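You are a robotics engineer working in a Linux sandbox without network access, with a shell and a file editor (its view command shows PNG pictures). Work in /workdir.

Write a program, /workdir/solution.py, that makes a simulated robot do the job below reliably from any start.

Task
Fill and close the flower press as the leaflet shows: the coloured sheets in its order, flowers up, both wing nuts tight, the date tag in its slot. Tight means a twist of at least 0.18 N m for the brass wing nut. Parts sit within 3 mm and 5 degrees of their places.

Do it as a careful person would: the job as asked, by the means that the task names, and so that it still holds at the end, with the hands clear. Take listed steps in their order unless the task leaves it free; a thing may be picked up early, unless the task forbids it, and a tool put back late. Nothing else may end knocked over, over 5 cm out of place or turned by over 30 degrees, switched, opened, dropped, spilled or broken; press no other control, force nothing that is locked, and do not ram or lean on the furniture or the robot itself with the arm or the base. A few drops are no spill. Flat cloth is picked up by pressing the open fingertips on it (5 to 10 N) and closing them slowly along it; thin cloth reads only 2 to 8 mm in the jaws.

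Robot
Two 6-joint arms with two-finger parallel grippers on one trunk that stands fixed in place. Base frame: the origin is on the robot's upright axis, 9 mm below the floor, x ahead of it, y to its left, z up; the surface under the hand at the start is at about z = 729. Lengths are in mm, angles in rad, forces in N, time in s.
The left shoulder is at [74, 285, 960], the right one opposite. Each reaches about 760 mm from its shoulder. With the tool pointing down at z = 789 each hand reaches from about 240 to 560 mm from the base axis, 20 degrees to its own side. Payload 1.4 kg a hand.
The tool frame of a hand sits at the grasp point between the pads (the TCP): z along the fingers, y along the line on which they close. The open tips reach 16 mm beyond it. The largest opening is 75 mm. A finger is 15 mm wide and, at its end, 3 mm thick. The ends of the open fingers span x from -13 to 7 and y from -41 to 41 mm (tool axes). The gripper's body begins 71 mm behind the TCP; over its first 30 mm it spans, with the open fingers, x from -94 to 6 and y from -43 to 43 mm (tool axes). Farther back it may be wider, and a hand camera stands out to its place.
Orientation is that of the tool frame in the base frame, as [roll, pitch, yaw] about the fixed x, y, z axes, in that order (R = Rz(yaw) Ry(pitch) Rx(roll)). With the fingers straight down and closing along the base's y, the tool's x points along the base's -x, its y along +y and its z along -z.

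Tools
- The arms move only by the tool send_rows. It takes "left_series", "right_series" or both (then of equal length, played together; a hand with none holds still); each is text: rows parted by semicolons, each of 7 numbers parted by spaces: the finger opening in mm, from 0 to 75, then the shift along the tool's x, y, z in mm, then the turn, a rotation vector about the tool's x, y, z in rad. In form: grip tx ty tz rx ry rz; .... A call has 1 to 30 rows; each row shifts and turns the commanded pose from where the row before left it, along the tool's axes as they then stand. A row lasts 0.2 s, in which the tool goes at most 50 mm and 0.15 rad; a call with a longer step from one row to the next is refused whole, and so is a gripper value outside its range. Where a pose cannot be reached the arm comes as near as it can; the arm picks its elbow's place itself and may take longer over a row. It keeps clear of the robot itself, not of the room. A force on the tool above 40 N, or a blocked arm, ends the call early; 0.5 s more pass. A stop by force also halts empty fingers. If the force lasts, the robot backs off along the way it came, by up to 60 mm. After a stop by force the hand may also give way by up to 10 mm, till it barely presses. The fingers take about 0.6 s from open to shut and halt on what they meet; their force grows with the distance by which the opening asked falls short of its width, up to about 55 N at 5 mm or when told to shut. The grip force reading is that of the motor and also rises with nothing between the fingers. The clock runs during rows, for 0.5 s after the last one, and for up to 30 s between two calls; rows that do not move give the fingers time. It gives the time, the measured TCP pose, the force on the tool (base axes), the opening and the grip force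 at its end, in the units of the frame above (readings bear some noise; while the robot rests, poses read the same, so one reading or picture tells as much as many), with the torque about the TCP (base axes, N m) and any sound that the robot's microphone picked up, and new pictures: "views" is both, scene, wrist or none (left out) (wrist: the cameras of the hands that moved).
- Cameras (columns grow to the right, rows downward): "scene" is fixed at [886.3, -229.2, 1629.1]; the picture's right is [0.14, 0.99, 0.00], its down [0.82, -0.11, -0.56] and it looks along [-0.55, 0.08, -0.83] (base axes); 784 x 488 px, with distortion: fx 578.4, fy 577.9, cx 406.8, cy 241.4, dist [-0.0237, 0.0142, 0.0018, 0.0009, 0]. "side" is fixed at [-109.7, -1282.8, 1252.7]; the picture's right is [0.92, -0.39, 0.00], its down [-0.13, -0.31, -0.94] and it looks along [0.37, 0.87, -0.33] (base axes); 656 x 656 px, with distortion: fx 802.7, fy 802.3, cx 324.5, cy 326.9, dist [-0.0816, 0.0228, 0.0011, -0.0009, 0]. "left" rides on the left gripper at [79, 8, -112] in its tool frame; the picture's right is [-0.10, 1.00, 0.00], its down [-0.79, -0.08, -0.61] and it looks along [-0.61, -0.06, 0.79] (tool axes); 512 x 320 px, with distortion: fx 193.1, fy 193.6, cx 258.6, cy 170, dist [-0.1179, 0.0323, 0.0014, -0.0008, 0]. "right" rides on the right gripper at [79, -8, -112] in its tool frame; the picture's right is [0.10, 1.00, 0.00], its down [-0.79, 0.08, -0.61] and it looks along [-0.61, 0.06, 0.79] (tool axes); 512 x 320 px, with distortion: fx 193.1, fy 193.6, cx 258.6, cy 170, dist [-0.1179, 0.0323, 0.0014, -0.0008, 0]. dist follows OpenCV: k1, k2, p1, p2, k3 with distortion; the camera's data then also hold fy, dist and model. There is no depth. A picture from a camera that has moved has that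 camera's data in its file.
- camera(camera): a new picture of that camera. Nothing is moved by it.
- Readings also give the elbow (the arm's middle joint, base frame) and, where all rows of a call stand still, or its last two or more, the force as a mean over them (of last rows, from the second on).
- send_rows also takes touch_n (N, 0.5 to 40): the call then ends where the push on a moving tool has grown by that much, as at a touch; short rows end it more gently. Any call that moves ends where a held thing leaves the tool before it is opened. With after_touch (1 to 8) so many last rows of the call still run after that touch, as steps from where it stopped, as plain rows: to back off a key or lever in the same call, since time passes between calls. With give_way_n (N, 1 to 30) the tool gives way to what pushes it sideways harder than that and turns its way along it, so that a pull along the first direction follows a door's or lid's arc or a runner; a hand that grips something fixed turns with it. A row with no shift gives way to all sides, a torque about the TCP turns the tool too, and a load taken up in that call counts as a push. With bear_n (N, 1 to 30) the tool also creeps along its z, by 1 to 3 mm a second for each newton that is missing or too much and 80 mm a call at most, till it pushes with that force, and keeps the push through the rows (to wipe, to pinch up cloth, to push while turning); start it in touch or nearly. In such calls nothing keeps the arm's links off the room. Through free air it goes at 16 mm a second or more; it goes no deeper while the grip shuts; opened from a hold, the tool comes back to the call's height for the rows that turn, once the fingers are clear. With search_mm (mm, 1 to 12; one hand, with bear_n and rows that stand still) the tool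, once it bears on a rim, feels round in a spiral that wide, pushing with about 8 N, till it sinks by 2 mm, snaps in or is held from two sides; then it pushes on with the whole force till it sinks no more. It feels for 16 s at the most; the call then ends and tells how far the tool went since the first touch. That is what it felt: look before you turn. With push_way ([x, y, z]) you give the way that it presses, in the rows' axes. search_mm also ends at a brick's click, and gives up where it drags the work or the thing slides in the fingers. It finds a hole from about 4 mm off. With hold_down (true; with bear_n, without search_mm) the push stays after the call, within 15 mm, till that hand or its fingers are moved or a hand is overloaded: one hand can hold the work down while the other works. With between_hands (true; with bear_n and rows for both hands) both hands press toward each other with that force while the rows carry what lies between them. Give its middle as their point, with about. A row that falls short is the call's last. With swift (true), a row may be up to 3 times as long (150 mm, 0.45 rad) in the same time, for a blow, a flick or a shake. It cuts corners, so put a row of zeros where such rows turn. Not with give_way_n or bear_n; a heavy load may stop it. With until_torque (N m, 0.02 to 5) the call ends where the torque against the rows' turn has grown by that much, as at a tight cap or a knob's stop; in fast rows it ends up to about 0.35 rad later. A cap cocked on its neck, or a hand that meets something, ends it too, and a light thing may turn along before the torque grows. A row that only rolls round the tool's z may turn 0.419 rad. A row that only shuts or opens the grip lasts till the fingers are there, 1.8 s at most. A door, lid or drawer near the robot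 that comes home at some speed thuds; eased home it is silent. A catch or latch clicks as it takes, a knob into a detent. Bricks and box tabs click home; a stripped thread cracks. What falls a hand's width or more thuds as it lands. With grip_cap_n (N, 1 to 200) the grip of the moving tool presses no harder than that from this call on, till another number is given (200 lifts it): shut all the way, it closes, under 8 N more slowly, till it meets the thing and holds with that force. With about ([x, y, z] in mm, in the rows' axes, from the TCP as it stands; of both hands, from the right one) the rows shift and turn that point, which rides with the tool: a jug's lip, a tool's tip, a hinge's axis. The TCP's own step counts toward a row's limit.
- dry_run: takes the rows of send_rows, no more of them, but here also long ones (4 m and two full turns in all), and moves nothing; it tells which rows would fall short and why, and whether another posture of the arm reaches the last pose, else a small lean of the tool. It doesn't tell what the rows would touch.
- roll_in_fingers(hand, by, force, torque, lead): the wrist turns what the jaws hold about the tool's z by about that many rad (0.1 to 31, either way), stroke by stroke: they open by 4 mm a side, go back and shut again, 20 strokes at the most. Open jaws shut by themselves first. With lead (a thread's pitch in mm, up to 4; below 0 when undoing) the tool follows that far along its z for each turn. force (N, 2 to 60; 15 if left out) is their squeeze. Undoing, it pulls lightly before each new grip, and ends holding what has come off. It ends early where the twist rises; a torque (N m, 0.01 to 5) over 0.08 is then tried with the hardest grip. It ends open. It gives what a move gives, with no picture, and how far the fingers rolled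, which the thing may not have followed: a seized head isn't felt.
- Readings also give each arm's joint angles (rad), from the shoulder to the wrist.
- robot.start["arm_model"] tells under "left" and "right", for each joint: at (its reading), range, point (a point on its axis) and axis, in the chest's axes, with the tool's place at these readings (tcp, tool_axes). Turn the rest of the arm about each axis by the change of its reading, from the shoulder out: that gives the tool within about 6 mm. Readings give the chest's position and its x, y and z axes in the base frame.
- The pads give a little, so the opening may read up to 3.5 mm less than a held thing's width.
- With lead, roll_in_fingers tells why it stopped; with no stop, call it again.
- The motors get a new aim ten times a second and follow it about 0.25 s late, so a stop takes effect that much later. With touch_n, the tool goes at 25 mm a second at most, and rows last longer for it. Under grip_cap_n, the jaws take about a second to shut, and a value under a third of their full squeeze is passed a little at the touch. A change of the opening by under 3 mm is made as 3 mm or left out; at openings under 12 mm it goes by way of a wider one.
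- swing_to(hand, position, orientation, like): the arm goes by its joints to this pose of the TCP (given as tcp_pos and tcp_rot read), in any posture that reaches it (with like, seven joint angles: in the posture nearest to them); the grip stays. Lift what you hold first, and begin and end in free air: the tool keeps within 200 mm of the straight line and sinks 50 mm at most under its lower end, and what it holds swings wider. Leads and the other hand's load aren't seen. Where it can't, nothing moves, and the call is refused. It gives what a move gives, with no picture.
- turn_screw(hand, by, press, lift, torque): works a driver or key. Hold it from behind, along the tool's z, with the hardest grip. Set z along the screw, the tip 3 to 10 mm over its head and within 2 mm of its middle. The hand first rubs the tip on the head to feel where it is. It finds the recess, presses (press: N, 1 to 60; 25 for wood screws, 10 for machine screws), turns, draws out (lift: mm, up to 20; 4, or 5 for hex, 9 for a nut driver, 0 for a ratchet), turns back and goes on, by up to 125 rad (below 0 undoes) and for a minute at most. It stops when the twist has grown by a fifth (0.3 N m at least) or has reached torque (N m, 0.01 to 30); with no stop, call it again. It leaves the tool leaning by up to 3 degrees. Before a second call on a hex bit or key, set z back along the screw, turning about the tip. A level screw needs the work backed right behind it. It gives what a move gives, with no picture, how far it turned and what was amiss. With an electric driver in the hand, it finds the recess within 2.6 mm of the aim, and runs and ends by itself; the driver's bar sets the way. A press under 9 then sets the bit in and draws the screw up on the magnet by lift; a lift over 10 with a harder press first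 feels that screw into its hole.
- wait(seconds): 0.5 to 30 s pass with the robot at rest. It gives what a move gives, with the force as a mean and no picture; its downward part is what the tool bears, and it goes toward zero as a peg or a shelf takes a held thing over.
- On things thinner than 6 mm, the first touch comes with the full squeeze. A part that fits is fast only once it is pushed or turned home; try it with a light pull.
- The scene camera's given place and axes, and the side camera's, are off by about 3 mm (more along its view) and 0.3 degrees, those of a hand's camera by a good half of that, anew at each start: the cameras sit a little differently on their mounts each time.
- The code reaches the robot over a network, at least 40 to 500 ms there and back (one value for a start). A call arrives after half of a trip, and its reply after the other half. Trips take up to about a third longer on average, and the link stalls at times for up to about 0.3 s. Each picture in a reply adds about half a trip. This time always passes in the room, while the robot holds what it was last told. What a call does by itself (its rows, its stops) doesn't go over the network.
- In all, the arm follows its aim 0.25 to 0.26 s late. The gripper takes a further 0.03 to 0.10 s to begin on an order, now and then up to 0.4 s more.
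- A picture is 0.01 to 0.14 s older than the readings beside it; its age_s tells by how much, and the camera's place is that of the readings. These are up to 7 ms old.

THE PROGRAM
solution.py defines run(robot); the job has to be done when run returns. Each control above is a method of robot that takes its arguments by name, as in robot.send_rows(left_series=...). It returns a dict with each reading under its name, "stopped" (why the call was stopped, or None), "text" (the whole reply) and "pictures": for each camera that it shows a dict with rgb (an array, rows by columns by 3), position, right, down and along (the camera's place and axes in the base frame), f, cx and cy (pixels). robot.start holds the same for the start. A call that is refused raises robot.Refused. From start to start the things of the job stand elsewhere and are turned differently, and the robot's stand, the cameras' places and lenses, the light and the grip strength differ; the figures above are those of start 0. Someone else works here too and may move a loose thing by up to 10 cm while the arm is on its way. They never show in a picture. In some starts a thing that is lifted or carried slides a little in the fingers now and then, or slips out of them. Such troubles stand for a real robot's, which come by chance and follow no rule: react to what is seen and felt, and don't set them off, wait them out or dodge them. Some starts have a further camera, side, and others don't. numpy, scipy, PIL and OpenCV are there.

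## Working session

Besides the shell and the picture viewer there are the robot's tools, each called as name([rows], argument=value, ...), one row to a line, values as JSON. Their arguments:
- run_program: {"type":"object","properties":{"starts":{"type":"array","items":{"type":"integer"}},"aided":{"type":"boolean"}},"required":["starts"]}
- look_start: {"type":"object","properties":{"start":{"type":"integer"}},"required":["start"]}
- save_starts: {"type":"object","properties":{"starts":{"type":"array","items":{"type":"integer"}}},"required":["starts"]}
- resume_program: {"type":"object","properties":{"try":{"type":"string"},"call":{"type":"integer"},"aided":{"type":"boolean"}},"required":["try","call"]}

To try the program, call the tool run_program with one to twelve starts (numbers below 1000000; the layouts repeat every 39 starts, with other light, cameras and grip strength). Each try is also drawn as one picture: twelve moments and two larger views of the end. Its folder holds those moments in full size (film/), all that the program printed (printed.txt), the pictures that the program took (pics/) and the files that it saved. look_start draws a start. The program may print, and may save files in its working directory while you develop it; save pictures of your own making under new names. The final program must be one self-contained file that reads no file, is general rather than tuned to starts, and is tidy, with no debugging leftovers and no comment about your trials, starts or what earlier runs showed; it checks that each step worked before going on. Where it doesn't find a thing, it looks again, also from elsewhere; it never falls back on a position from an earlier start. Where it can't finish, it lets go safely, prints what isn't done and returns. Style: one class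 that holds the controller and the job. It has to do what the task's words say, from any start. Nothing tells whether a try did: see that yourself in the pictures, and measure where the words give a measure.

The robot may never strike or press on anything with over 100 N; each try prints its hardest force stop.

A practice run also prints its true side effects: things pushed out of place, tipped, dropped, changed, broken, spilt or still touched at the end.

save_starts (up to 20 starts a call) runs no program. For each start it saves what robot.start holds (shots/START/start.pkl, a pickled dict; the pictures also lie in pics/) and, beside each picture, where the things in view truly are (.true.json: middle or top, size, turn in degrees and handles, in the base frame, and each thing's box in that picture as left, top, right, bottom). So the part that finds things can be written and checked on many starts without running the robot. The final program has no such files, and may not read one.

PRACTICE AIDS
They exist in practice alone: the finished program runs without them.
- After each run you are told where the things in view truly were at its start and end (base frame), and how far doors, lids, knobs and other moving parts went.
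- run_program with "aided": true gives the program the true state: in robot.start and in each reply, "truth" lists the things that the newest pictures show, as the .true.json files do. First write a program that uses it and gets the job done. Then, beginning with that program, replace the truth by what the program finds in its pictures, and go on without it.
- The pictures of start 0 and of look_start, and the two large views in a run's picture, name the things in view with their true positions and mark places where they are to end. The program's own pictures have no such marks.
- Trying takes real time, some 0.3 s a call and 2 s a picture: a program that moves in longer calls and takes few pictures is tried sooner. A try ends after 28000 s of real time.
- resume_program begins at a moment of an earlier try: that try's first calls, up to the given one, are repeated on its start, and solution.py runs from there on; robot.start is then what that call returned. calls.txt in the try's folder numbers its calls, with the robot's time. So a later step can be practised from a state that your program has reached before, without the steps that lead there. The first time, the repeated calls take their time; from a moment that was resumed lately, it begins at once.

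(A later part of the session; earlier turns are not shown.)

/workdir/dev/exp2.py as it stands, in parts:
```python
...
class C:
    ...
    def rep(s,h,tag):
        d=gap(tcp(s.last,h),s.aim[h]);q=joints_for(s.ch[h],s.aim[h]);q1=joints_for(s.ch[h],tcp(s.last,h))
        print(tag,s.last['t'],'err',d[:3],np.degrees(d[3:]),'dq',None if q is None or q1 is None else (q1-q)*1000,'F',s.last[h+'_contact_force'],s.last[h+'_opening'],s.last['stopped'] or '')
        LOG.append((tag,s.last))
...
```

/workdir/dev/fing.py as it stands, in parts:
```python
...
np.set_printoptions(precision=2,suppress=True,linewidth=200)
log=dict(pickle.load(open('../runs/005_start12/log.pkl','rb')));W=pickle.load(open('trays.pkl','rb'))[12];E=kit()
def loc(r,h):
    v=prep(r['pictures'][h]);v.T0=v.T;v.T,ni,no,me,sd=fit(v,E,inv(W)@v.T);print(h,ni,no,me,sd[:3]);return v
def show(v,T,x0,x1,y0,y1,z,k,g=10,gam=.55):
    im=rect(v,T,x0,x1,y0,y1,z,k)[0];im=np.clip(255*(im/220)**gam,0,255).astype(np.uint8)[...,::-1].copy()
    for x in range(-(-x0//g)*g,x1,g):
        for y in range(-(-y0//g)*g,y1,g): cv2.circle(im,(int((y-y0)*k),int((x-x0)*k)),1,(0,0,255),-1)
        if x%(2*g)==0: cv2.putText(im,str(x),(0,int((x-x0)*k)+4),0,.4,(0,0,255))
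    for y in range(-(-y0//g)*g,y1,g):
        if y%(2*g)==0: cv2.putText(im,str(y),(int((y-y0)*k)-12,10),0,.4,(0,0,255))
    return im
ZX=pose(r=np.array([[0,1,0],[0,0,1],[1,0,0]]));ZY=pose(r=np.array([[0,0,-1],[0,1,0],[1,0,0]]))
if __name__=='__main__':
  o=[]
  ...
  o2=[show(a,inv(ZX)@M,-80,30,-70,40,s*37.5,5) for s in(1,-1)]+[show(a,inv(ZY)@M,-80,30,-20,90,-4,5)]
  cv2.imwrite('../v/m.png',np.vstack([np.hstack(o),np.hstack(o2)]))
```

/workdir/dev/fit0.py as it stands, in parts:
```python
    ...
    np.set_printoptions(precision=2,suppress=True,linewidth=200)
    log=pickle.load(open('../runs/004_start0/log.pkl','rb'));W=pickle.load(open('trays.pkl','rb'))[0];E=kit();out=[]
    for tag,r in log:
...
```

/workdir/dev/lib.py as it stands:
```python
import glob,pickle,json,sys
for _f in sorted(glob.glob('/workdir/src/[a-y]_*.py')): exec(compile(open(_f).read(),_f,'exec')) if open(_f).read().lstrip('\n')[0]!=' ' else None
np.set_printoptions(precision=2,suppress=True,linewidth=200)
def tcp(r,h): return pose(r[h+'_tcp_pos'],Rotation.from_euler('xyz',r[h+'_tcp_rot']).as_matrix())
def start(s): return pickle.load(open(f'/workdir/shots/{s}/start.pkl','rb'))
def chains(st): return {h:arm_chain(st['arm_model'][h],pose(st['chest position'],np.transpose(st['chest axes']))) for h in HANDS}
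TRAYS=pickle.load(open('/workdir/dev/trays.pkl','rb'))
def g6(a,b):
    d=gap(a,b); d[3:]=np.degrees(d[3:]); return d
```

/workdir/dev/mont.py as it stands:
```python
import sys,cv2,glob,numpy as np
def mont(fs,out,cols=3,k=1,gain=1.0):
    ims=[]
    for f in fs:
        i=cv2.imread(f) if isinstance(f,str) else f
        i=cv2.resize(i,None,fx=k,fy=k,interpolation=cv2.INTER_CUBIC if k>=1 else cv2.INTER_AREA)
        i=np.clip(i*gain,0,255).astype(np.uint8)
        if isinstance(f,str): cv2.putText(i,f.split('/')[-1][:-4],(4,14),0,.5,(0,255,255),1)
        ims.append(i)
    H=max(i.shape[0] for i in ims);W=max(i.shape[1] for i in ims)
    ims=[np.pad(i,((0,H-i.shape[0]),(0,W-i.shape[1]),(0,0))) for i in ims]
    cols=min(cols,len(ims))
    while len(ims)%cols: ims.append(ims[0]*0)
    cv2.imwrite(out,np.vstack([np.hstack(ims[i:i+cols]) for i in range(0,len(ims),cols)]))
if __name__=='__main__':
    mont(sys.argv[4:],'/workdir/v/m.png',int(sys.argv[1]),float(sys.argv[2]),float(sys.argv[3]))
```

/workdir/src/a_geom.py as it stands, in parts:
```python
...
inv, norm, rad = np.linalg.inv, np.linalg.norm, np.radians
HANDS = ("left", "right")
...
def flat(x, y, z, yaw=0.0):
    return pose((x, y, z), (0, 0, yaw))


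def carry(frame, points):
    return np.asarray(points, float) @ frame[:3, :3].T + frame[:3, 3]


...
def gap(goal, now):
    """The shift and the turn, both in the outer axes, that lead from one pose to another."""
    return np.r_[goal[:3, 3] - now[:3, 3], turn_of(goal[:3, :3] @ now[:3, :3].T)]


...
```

View /workdir/v/m.png

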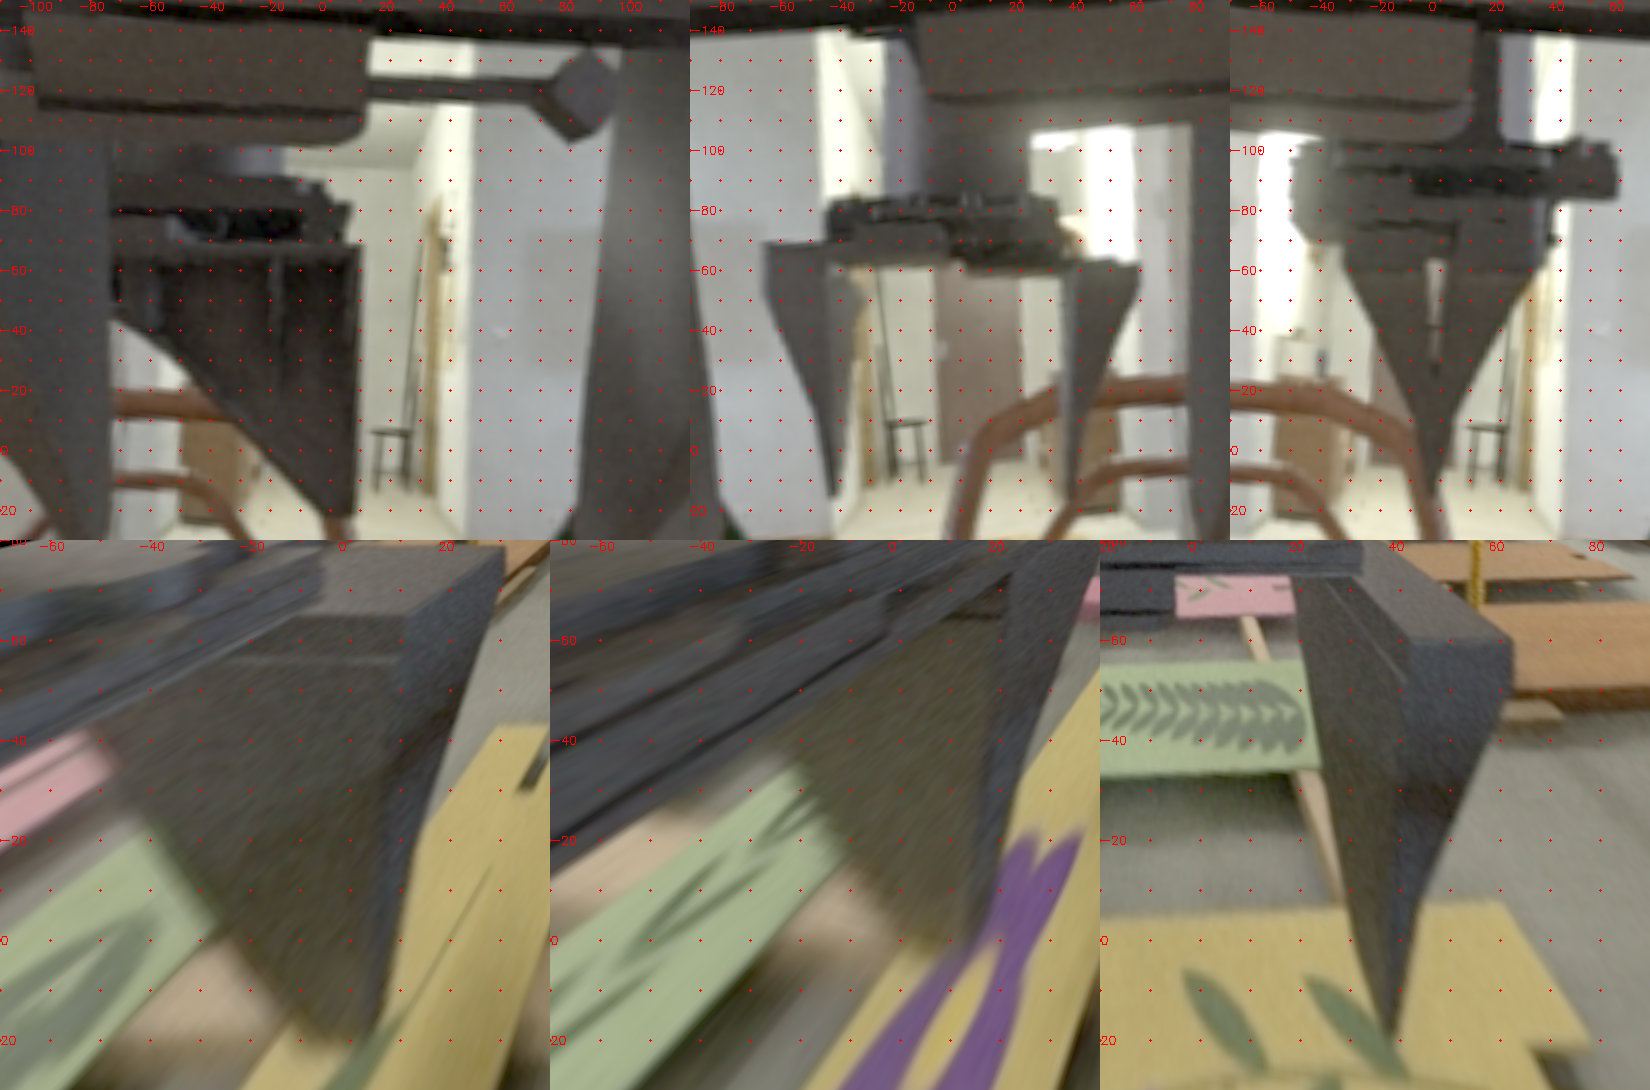

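```bash
cd /workdir; cat > src/b_vision.py <<'E'


# ---------------------------------------------------------------- pictures and edges

# Colours, relative to the grey of the tray.
COLOURS = {"wood": (1.58, 1.07, 0.78), "pale": (1.58, 1.28, 1.0), "yellow": (1.68, 1.48, 0.67),
           "green": (1.21, 1.53, 1.0), "pink": (1.74, 1.07, 1.39), "blue": (1.05, 1.33, 1.67),
           "red": (1.7, 0.3, 0.7), "brass": (1.5, 1.1, 0.1), "light": (1.5, 1.5, 1.5),
           "dark": (0.3, 0.3, 0.3)}


def view_of(picture):
    rgb = np.asarray(picture["rgb"], np.float32)
    free = np.zeros(rgb.shape[:2], np.float32)
    free[4:-4, 4:-4] = 1
    axes = np.transpose([picture["right"], picture["down"], picture["along"]])
    return SimpleNamespace(
        rgb=rgb, smooth=cv2.GaussianBlur(rgb, (0, 0), 0.7), free=free,
        pose=pose(picture["position"], Rotation.from_matrix(axes).as_matrix()),
        focal=np.array([picture["f"], picture.get("fy", picture["f"])]),
        centre=np.array([picture["cx"], picture["cy"]]),
        lens=np.array(picture.get("dist", np.zeros(5)), float))


def project(view, points):
    """Pixels of points; those behind the camera or far to its side go off the picture."""
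    local = (np.asarray(points, float) - view.pose[:3, 3]) @ view.pose[:3, :3]
    depth = np.maximum(local[..., 2], np.hypot(local[..., 0], local[..., 1]) / 2.6 + 1e-6)
    x, y = local[..., 0] / depth, local[..., 1] / depth
    k1, k2, p1, p2, k3 = view.lens
    r = x * x + y * y
    gain = 1 + r * (k1 + r * (k2 + r * k3))
    return np.stack([x * gain + 2 * p1 * x * y + p2 * (r + 2 * x * x),
                     y * gain + p1 * (r + 2 * y * y) + 2 * p2 * x * y], -1) * view.focal + view.centre


def on_level(view, pixels, z):
    """Where the rays through these pixels meet the level z."""
    matrix = np.array([[view.focal[0], 0, view.centre[0]], [0, view.focal[1], view.centre[1]], [0, 0, 1]])
    plain = cv2.undistortPointsIter(np.reshape(pixels, (-1, 1, 2)).astype(float), matrix, view.lens,
                                    None, None, (cv2.TERM_CRITERIA_COUNT, 20, 0))[:, 0]
    rays = np.c_[plain, np.ones(len(plain))] @ view.pose[:3, :3].T
    return view.pose[:3, 3] + rays * (z - view.pose[2, 3]) / np.minimum(rays[:, 2:], -1e-3)


def sample(image, pixels):
    shape = pixels.shape[:-1]
    grid = np.clip(pixels, -9, 9999).astype(np.float32).reshape(shape[0], -1, 2)
    return cv2.remap(image, grid, None, cv2.INTER_LINEAR).reshape(shape + image.shape[2:])


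def edge_line(points, colour, side=0.0, face=(0, 0, 1), step=4.0, trim=1.5):
    """Samples along the rim of a face, which lies to the left of the line. A row holds the place,
    the tangent, the outward way, the colour contrast and the height of the wall under the rim."""
    contrast = np.array(COLOURS[colour]) - 0.9
    points, rows = np.asarray(points, float), []
    for a, b in zip(points[:-1], points[1:]):
        length = norm(b - a)
        along = (b - a) / length
        count = max(1, int((length - 2 * trim) / step + 0.437))
        for s in trim + (np.arange(count) + 0.5) / count * (length - 2 * trim):
            rows.append(np.r_[a + along * s, along, np.cross(along, face), contrast / norm(contrast), side])
    return np.array(rows)


def level_line(points, z, colour, side=0.0, **spacing):
    return edge_line([(x, y, z) for x, y in points], colour, side, **spacing)


def rectangle(x0, x1, y0, y1):
    return [(x1, y0), (x1, y1), (x0, y1), (x0, y0), (x1, y0)]


def circle(radius, count, x=0.0, y=0.0):
    angles = np.linspace(0, 2 * np.pi, count + 1)
    return np.c_[np.cos(angles), np.sin(angles)] * radius / np.cos(np.pi / count) + (x, y)


def carry_edges(frame, edges):
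    out = edges.copy()
    out[:, :9] = (edges[:, :9].reshape(-1, 3) @ frame[:3, :3].T).reshape(-1, 9)
    out[:, :3] += frame[:3, 3]
    return out


def hidden_by(eye, points, frame, low, high):
    """Which points a box hides from the eye."""
    start = carry(inv(frame), eye)
    ray = carry(inv(frame), points) - start + 1e-9
    a, b = (low - start) / ray, (high - start) / ray
    enter, leave = np.minimum(a, b).max(1), np.maximum(a, b).min(1)
    return (enter < leave) & (enter < 1) & (leave > 0)


def edge_pixels(view, edges):
    """Pixels and outward normals of edge samples, how far each is to be trusted, and its flow: the
    pixels that it goes along its normal for each mm along x, y and z."""
    pixels = project(view, edges[:, :3])
    slope = np.stack([project(view, edges[:, :3] + 0.01 * axis) - pixels for axis in np.eye(3)], 2) * 100
    along = np.einsum("nij,nj->ni", slope, edges[:, 3:6])
    length = norm(along, axis=1) + 1e-9
    normals = along[:, ::-1] * (1, -1) / length[:, None]
    normals *= np.sign(np.einsum("ni,nij,nj->n", normals, slope, edges[:, 6:9]))[:, None]
    flow = np.einsum("ni,nij->nj", normals, slope)
    wall = np.clip(-flow[:, 2] * edges[:, 12], 0, 3)
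    trust = (sample(view.free, pixels) > 0.99) * np.minimum(length, 1) / (1 + wall ** 2)
    return pixels, normals, trust, flow


def edge_slopes(view, edges, pixels, normals, offsets):
    """How sharply each sample's colour ends, at offsets half a pixel apart along its normal."""
    offsets = np.r_[offsets[0] - 0.5, offsets, offsets[-1] + 0.5]
    line = pixels[:, None] + offsets[:, None] * normals[:, None]
    across = (normals[:, ::-1] * (1, -1))[:, None]
    colours = sum(sample(view.smooth, line + k * across) for k in (-1.2, 0, 1.2)) / 3
    level = (colours * edges[:, None, 9:12]).sum(2)
    return level[:, :-2] - level[:, 2:]


def edge_offsets(view, edges, pixels, normals, reach):
    """The offset and the strength (0 to 1) of the best edge near each sample."""
    offsets = np.arange(-reach - 0.5, reach + 0.51, 0.5)
    slopes = edge_slopes(view, edges, pixels, normals, offsets)
    before, here, after = slopes[:, :-2], slopes[:, 1:-1], slopes[:, 2:]
    score = here * ((here >= before) & (here > after)) * np.exp(-0.5 * (offsets[1:-1] / reach) ** 2)
    best = np.arange(len(edges)), score.argmax(1)
    bend = np.minimum(before[best] - 2 * here[best] + after[best], -1e-6)
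    fine = np.clip(0.25 * (before[best] - after[best]) / bend, -0.5, 0.5)
    return offsets[best[1] + 1] + fine, np.clip((score[best] - 2) / 6, 0, 1)


def about(pivot, step):
    """The motion that turns about a pivot and shifts."""
    return pose(np.add(pivot, step[:3]), step[3:6]) @ pose(np.negative(pivot))


def fit_edges(sights, pivot, spread, reaches=(6, 4, 2.5, 2, 2), start=np.zeros(6)):
    """Moves edges rigidly onto what (view, edges) pairs show. spread holds the standard deviations,
    or the covariance, of the shift and of the turn about the pivot."""
    spread = np.asarray(spread, float)
    prior = np.eye(7) / 0.1 ** 2
    prior[:6, :6] = inv(spread) if spread.ndim == 2 else np.diag(spread ** -2)
    state = np.r_[start, 0.0]  # The last entry is how far blur swells all outlines, in pixels.
    for reach in reaches:
        motion, parts = about(pivot, state), []
        for view, edges in sights:
            if len(edges):
                edges = carry_edges(motion, edges)
                pixels, normals, trust, flow = edge_pixels(view, edges)
                offset, strength = edge_offsets(view, edges, pixels + state[6] * normals, normals, reach)
                lever = edges[:, :3] - pivot - state[:3]
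                parts.append(np.c_[flow, np.cross(lever, flow), np.ones(len(flow)), offset, strength, trust])
        rows = np.vstack(parts + [np.zeros((1, 10))])
        jacobian, (offset, strength, trust) = rows[:, :7], rows[:, 7:].T
        step = np.zeros(7)
        for k in range(8):
            width = max(0.8, 0.6 * reach * 0.8 ** k)
            weight = trust * strength / (1 + ((offset - jacobian @ step) / width) ** 2) ** 2
            weight /= max(0.5, reach / 4) ** 2
            information = jacobian.T @ (jacobian * weight[:, None])
            step = np.linalg.solve(information + prior, jacobian.T @ (weight * offset) - prior @ state)
        state = state + step
    found = (trust * (strength > 0.1) * (abs(offset - jacobian @ step) < 1)).sum()
    return SimpleNamespace(step=state[:6], motion=about(pivot, state), found=found, seen=trust.sum(),
                           share=found / max(trust.sum(), 1e-6), swell=state[6],
                           covariance=inv(information + prior)[:6, :6])


def best_start(sights, pivot, steps, reach):
    """Of some small steps, the one that lays the edges best onto the picture's."""
    score = np.zeros(len(steps))
    offsets = np.arange(-reach, reach + 0.1, 0.5)
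    for view, edges in sights:
        pixels, normals, trust, flow = edge_pixels(view, edges)
        use = np.flatnonzero(trust > 0)
        use = use[::len(use) // 400 + 1]
        if len(use):
            slopes = np.clip(edge_slopes(view, edges[use], pixels[use], normals[use], offsets) - 2, 0, 8)
            slopes = cv2.GaussianBlur(slopes, (21, 1), 4)
            slopes[:, [0, -1]] = 0
            jacobian = np.c_[flow[use], np.cross(edges[use, :3] - pivot, flow[use])]
            index = np.clip(2 * (jacobian @ steps.T + reach) + 0.5, 0, len(offsets) - 1).astype(int)
            score += np.take_along_axis(slopes, index, 1).sum(0)
    return steps[score.argmax()]
E
cd dev; cat > ba.py <<'E'
from lib import *
P0=dict(x0=-123,pitch=90,ys=245,xm=85,xt=167,zs=2.4,zb=12,rw=4,ry=50,rx0=-158,rx1=183,mx0=50,mx1=202,cx=36.5,cy=106.5,cy0=70,cz=7,hx=-113,hw=9,hl=23,hz=12,tx0=-175,tx1=203,ry0=345,ry1=357,rz=22,wx=-113,wy=55,wz=12,sw=3.3,sd=74.7,hy=78,hr=3.3,tw=2.3,tl=17.3)
def model(p):
    p=SimpleNamespace(**p);L={}
    def sheet(z,c): return level_line([(26,-90),(26,90),(p.sw,90),(p.sw,p.sd),(-p.sw,p.sd),(-p.sw,90),(-26,90),(-26,-90),(-p.sw,-90),(-p.sw,-p.sd),(p.sw,-p.sd),(p.sw,-90),(26,-90)],z,c,z)
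    boxes=[];S=[]
    for i,c in enumerate(('yellow','green','pink','blue')):
        for y,z,cc in ((-p.ys,p.zs,c),(p.ys,4,'wood')):
            F=flat(p.x0+i*p.pitch,y,10);S.append(carry_edges(F,sheet(z,cc)));boxes.append((F,(28,92,z)))
    F=flat(p.xm,0,10);S.append(carry_edges(F,sheet(4,'wood')));boxes.append((F,(28,92,4)))
    L['sheets']=np.vstack(S)
    F=flat(p.xt,0,10);boxes.append((F,(32,102,12)))
    L['top']=carry_edges(F,np.vstack([level_line(rectangle(-30,30,-100,100),12,'wood',12,trim=7),level_line(rectangle(-p.tw,p.tw,-p.tl,p.tl)[::-1],12,'wood')]+[level_line(circle(p.hr,8,0,s*p.hy)[::-1],12,'wood',trim=0) for s in(1,-1)]))
    L['base']=np.vstack([level_line([(s*30,-s*66),(s*30,s*66)],p.zb,'wood',12) for s in(1,-1)]);boxes.append((flat(0,0,0),(32,102,12)))
    L['rails']=np.vstack([level_line(rectangle(*((p.rx0,p.rx1) if y else (p.mx0,p.mx1)),y+s*p.ry-p.rw,y+s*p.ry+p.rw),10,'pale',10) for y in(-p.ys,0,p.ys) for s in(1,-1)])
    L['cradle']=np.vstack([level_line(s*np.array([(31,p.cy0),(p.cx,p.cy0),(p.cx,p.cy),(-p.cx,p.cy),(-p.cx,p.cy0),(-31,p.cy0)]),p.cz,'pale',7) for s in(1,-1)])
    L['holder']=level_line(rectangle(p.hx-p.hw,p.hx+p.hw,-p.hl,p.hl),p.hz,'pale',12);boxes.append((flat(-113,0,0),(4,19,52)))
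    L['tray']=np.vstack([level_line([(p.tx0,335),(p.tx0,-335)],0,'light',9,step=6),level_line([(p.tx1,-335),(p.tx1,335)],0,'light',9,step=6)])
    L['rim']=np.vstack([level_line(s*np.array(l),p.rz,'pink',20,step=6) for s in(1,-1) for l in([(-160,p.ry0),(160,p.ry0)],[(160,p.ry1),(-160,p.ry1)])])
    L['washer']=np.vstack([level_line(circle(11,20,p.wx,s*p.wy),p.wz,'brass',3,trim=0) for s in(1,-1)])
    return np.vstack(list(L.values())),np.concatenate([[k]*len(v) for k,v in L.items()]),boxes
def loadviews(runs):
    V=[]
    for d,s in runs:
        log=pickle.load(open(f'../runs/{d}_start{s}/log.pkl','rb'));last=None
        for tag,r in log:
            for h in HANDS:
                if h in r['pictures']:
                    v=view_of(r['pictures'][h]);v.pose=inv(TRAYS[s%39])@v.pose
                    if any(norm(gap(v.pose,w.p0)*[1,1,1,200,200,200])<12 for w in V): continue
                    v.p0=v.pose
                    cv2.fillPoly(v.free,[np.array([(206,133),(310,133),(394,232),(350,320),(140,320),(105,235)])],0);V.append(v)
    return V
if __name__=='__main__':
    V=loadviews([('004',0),('005',12)])
    for s in range(1,39,2):
        for h in HANDS:
            v=view_of(start(s)['pictures'][h]);v.pose=inv(TRAYS[s])@v.pose;v.free[130:]=0;V.append(v)
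    p=dict(P0);E,lab,boxes=model(p);rng=np.random.default_rng(0)
    def vis(v):
        ok=np.ones(len(E),bool)
        for F,b in boxes: ok&=~(hidden_by(v.pose[:3,3],E[:,:3],F,np.array([-b[0],-b[1],0]),np.array(b))&np.isin(lab,['rails','cradle','holder','tray']))
        return ok
    for v in V:
        piv=carry(v.pose,(0,0,137));S=[(v,E[vis(v)])];sp=np.array([5,5,5,.05,.05,.05])
        f=fit_edges(S,piv,sp,(10,6,4,2.5,2,2),best_start(S,piv,rng.normal(size=(4000,6))*sp,45));v.pose=inv(f.motion)@v.pose;v.f=f
    print([(round(v.f.share,2),round(np.degrees(norm(v.f.step[3:])))) for v in V].__repr__().replace('np.float64',''))
    V=[v for v in V if v.f.share>.7 and v.f.found>60];K=list(p)
    for it in range(5):
        E,lab,boxes=model(p);D=np.stack([(model({**p,k:p[k]+1e-4})[0][:,:3]-E[:,:3])*1e4 for k in K],2)
        H=np.eye(len(K))/25;g=np.zeros(len(K));st=[]
        for v in V:
            ok=vis(v);piv=carry(v.pose,(0,0,137));f=fit_edges([(v,E[ok])],piv,sp,(2,2));v.pose=inv(f.motion)@v.pose;v.f=f
            px,n,tr,fl=edge_pixels(v,E);d,s=edge_offsets(v,E,px,n,[5,4,3,2,2][it]);w=ok*tr*s/(1+(d/[4,3,1.5,.8,.8][it])**2)**2*4
            A=np.c_[fl,np.cross(E[:,:3]-piv,fl),np.ones(len(E))];B=np.einsum('ni,nik->nk',fl,D)
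            AA=inv(A.T@(A*w[:,None])+np.eye(7)*1e-3);AB=A.T@(B*w[:,None])
            H+=B.T@(B*w[:,None])-AB.T@AA@AB;g+=B.T@(w*d)-AB.T@AA@(A.T@(w*d));st.append(np.c_[ok*tr,ok*tr*(s>.1)*(abs(d)<1),w,w*d*d])
        x=np.linalg.solve(H,g)
        for k,a in zip(K,x): p[k]+=a
    print(' '.join(f'{k}={p[k]:.2f}({s:.2f})' for k,s in zip(K,np.sqrt(np.diag(inv(H))))))
    st=sum(st)
    for k in set(lab): a=st[lab==k].sum(0);print(k,'%d share %.2f rms %.2f'%(a[0],a[1]/a[0],np.sqrt(a[3]/a[2])))
    print(np.array([v.f.swell for v in V]))
E
time python3 ba.py
```

```text
[((0.82), 1), ((0.75), 2), ((0.83), 2), ((0.82), 2), ((0.78), 2), ((0.85), 2), ((0.88), 2), ((0.87), 2), ((0.88), 2), ((0.8), 2), ((0.85), 2), ((0.86), 2), ((0.88), 2), ((0.93), 2), ((0.83), 2), ((0.82), 2), ((0.77), 2), ((0.63), 3), ((0.81), 3), ((0.75), 3), ((0.95), 3), ((0.84), 3), ((0.91), 3), ((0.82), 3), ((0.85), 3), ((0.82), 3), ((0.7), 3), ((0.83), 3), ((0.83), 2), ((0.81), 3), ((0.81), 3), ((0.84), 3), ((0.93), 3), ((0.79), 4), ((1.0), 1), ((0.92), 6), ((0.77), 1), ((0.72), 4), ((0.74), 2), ((0.8), 2), ((0.76), 8), ((0.79), 2), ((0.75), 3), ((0.88), 8), ((0.89), 2), ((0.87), 8), ((0.89), 4), ((0.83), 6), ((0.81), 3), ((0.87), 3), ((0.78), 3), ((0.83), 6), ((1.0), 2), ((0.0), 0), ((0.81), 4), ((0.63), 6), ((0.82), 3), ((0.0), 0), ((0.89), 4), ((0.8), 1), ((0.76), 5), ((0.84), 4), ((0.65), 3), ((0.76), 2), ((0.8), 2), ((0.84), 2), ((0.69), 2), ((0.79), 3), ((0.85), 3), ((0.81), 3), ((0.7), 4)]
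x0=-122.88(0.06) pitch=89.78(0.03) ys=244.88(0.08) xm=85.11(0.05) xt=167.02(0.10) zs=2.55(0.04) zb=13.54(0.08) rw=3.85(0.02) ry=49.97(0.02) rx0=-159.81(0.12) rx1=183.41(0.26) mx0=56.69(0.93) mx1=199.65(5.00) cx=38.29(0.04) cy=108.32(0.06) cy0=70.71(0.11) cz=7.92(0.10) hx=-112.74(0.08) hw=8.99(0.06) hl=23.75(0.09) hz=10.31(0.16) tx0=-177.78(0.07) tx1=200.71(0.10) ry0=348.04(0.16) ry1=359.26(0.13) rz=15.82(0.10) wx=-112.94(0.07) wy=54.99(0.05) wz=11.50(0.08) sw=3.47(0.03) sd=74.44(0.06) hy=78.06(0.07) hr=3.17(0.05) tw=2.50(0.08) tl=17.57(0.18)
holder 298 share 0.89 rms 0.26
top 861 share 0.96 rms 0.24
rim 1021 share 0.96 rms 0.19
tray 2278 share 0.98 rms 0.23
washer 884 share 0.98 rms 0.27
sheets 10449 share 0.97 rms 0.25
cradle 722 share 0.95 rms 0.26
base 596 share 0.99 rms 0.21
rails 1904 share 0.98 rms 0.22
[ 0.21  0.21  0.2   0.21  0.24  0.21  0.17  0.17  0.17  0.17  0.2   0.2   0.2   0.26  0.26  0.2   0.19  0.3   0.03  0.04  0.09  0.2   0.19  0.18  0.18  0.09  0.15  0.11  0.14  0.15  0.18  0.18  0.01
  0.1   0.28  0.08  0.04  0.14  0.06  0.07  0.02  0.19  0.    0.03  0.09 -0.    0.05  0.07  0.19  0.13  0.07  0.03  0.11  0.08  0.06  0.16  0.14  0.09  0.22  0.07  0.17]
real	0m16.966s
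user	0m23.617s
sys	0m0.332s
```

```bash
cd /workdir/dev; cat > ba2.py <<'E'
from lib import *
Z=[15,8,0,-10,-20,-30,-40,-50]
P0={**{f't{z}':t for z,t in zip(Z,(1.5,3,4.5,7,10.5,14.5,18.5,22.5))},**{f'b{z}':b for z,b in zip(Z[:5],(-4,-10,-17,-26,-36))},'fx':6.5,'fx2':6.5,'tip':16,'yi':0,'tt':1.3}
def model(p,op):
    L=[];lab=[]
    for s in(1,-1):
        o=[(np.interp(z,[-50,15],[p['fx2'],p['fx']]),s*(op/2+p[f't{z}']),z) for z in Z]
        L.append(edge_line(o,'dark',face=(-s,0,0),step=2,trim=0));lab+=['o']*len(L[-1])
        o=[(p[f'b{z}'],s*(op/2+p['yi']),z) for z in Z[:5]]
        L.append(edge_line(o,'dark',face=(0,-1,0),step=4,trim=0));lab+=['b']*len(L[-1])
    return np.vstack(L),np.array(lab)
G=[]
def add(rs,h):
    g=[]
    for r in rs:
        if h in r['pictures'] and h+'_opening' in r:
            v=view_of(r['pictures'][h]);v.pose=inv(tcp(r,h))@v.pose;v.op=r[h+'_opening'];v.p0=v.pose;g.append(v)
    G.append(g)
for d in('005_start12','004_start0'): add([r for t,r in pickle.load(open(f'../runs/{d}/log.pkl','rb')) if 'zero' not in t],'right')
for s in range(1,40):
    for h in HANDS: add([start(s)],h)
p=dict(P0);K=list(p)
for it in range(6):
    H=np.eye(len(K))/4;b=np.zeros(len(K));cache={};O=[]
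    for g in G:
        S=[]
        for v in g:
            op=round(v.op*2)/2
            if op not in cache:
                E,lab=model(p,op);cache[op]=E,np.stack([(model({**p,k:p[k]+1e-5},op)[0][:,:3]-E[:,:3])*1e5 for k in K],2)
            S.append((v,cache[op][0]));v.pose=v.p0
        f=fit_edges(S,np.zeros(3),[2,2,2,1e-4,1e-4,1e-4],(8,6,4,2.5,2,2));O.append(np.r_[f.step[:3],f.share,f.swell,np.sqrt(np.diag(f.covariance))[:3]]);R=[]
        for v,E in S:
            v.pose=inv(f.motion)@v.pose
            px,n,tr,fl=edge_pixels(v,E);d,s=edge_offsets(v,E,px,n,[4,3,2,2,2,2][it]);w=tr*s/(1+(d/[3,2,1.5,.8,.8,.8][it])**2)**2*4
            R.append(np.c_[d,w,fl,np.einsum('ni,nik->nk',fl,cache[round(v.op*2)/2][1])])
        R=np.vstack(R);d,w,A,B=R[:,0],R[:,1],R[:,2:5],R[:,5:];d=d+A@f.step[:3]
        AA=inv(A.T@(A*w[:,None])+np.eye(3)/2);AB=A.T@(B*w[:,None])
        H+=B.T@(B*w[:,None])-AB.T@AA@AB;b+=B.T@(w*d)-AB.T@AA@(A.T@(w*d))
    for k,a in zip(K,np.linalg.solve(H,b)): p[k]+=a
print(' '.join(f'{k}={p[k]:.2f}({s:.2f})' for k,s in zip(K,np.sqrt(np.diag(inv(H))))))
O=np.array(O);print(O[:12]);print(O[2:].mean(0),O[2:].std(0));print(O[2::2].mean(0),O[3::2].mean(0))
from mont import mont
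def dr(v,E,box,k):
    x0,y0,x1,y1=box;im=cv2.resize(np.clip(255*(v.rgb[y0:y1,x0:x1]/220)**.7,0,255).astype(np.uint8),None,fx=k,fy=k,interpolation=cv2.INTER_CUBIC)[...,::-1].copy()
    for u in project(v,E[:,:3]): cv2.circle(im,tuple(np.round(((u-(x0,y0)+.5)*k-.5)*8).astype(int).tolist()),8,(0,255,0),-1,cv2.LINE_AA,3)
    return im
mont([dr(v,model(p,v.op)[0],(140,125,370,235),3) for v in (G[0][19],G[0][22],G[1][15],G[2][0])],'../v/m.png',2)
E
time python3 ba2.py
```

```text
t15=1.92(0.10) t8=3.42(0.08) t0=4.86(0.06) t-10=6.43(0.06) t-20=9.95(0.08) t-30=14.21(0.09) t-40=18.31(0.10) t-50=22.32(0.12) b15=-4.21(0.35) b8=-10.58(0.31) b0=-17.45(0.28) b-10=-23.77(0.26) b-20=-30.07(0.28) fx=8.14(0.18) fx2=8.54(0.18) tip=16.00(2.00) yi=0.14(0.04) tt=1.30(2.00)
[[-0.49 -2.48 -0.3   0.87 -0.11  0.03  0.01  0.12]
 [ 0.51 -1.5  -2.31  0.89  0.05  0.03  0.01  0.16]
 [-0.12 -3.65 -0.51  0.91 -0.02  0.13  0.06  0.47]
 [ 1.35 -2.87 -2.57  0.65 -0.05  0.18  0.09  0.56]
 [ 1.   -2.23 -2.36  0.96 -0.06  0.12  0.05  0.45]
 [-0.16  1.18 -0.05  1.    0.05  0.12  0.05  0.46]
 [-0.73 -1.74  0.56  0.76  0.03  0.15  0.07  0.52]
 [ 1.98  0.42 -1.03  0.87  0.    0.12  0.06  0.47]
 [ 0.26 -1.4  -3.84  0.76  0.03  0.13  0.06  0.5 ]
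 [-0.33 -1.3  -2.85  0.79 -0.04  0.14  0.06  0.5 ]
 [-0.77 -0.8   0.95  0.93 -0.03  0.13  0.05  0.47]
 [ 2.05 -2.14  0.66  0.96  0.05  0.12  0.05  0.47]]
[ 0.01 -0.75 -0.37  0.82  0.01  0.14  0.06  0.5 ] [1.54 1.19 1.76 0.16 0.03 0.03 0.01 0.05]
[ 0.06 -1.1  -0.12  0.83  0.01  0.14  0.06  0.49] [-0.05 -0.41 -0.63  0.82  0.    0.14  0.06  0.5 ]
real	0m5.252s
user	0m4.917s
sys	0m0.468s
```

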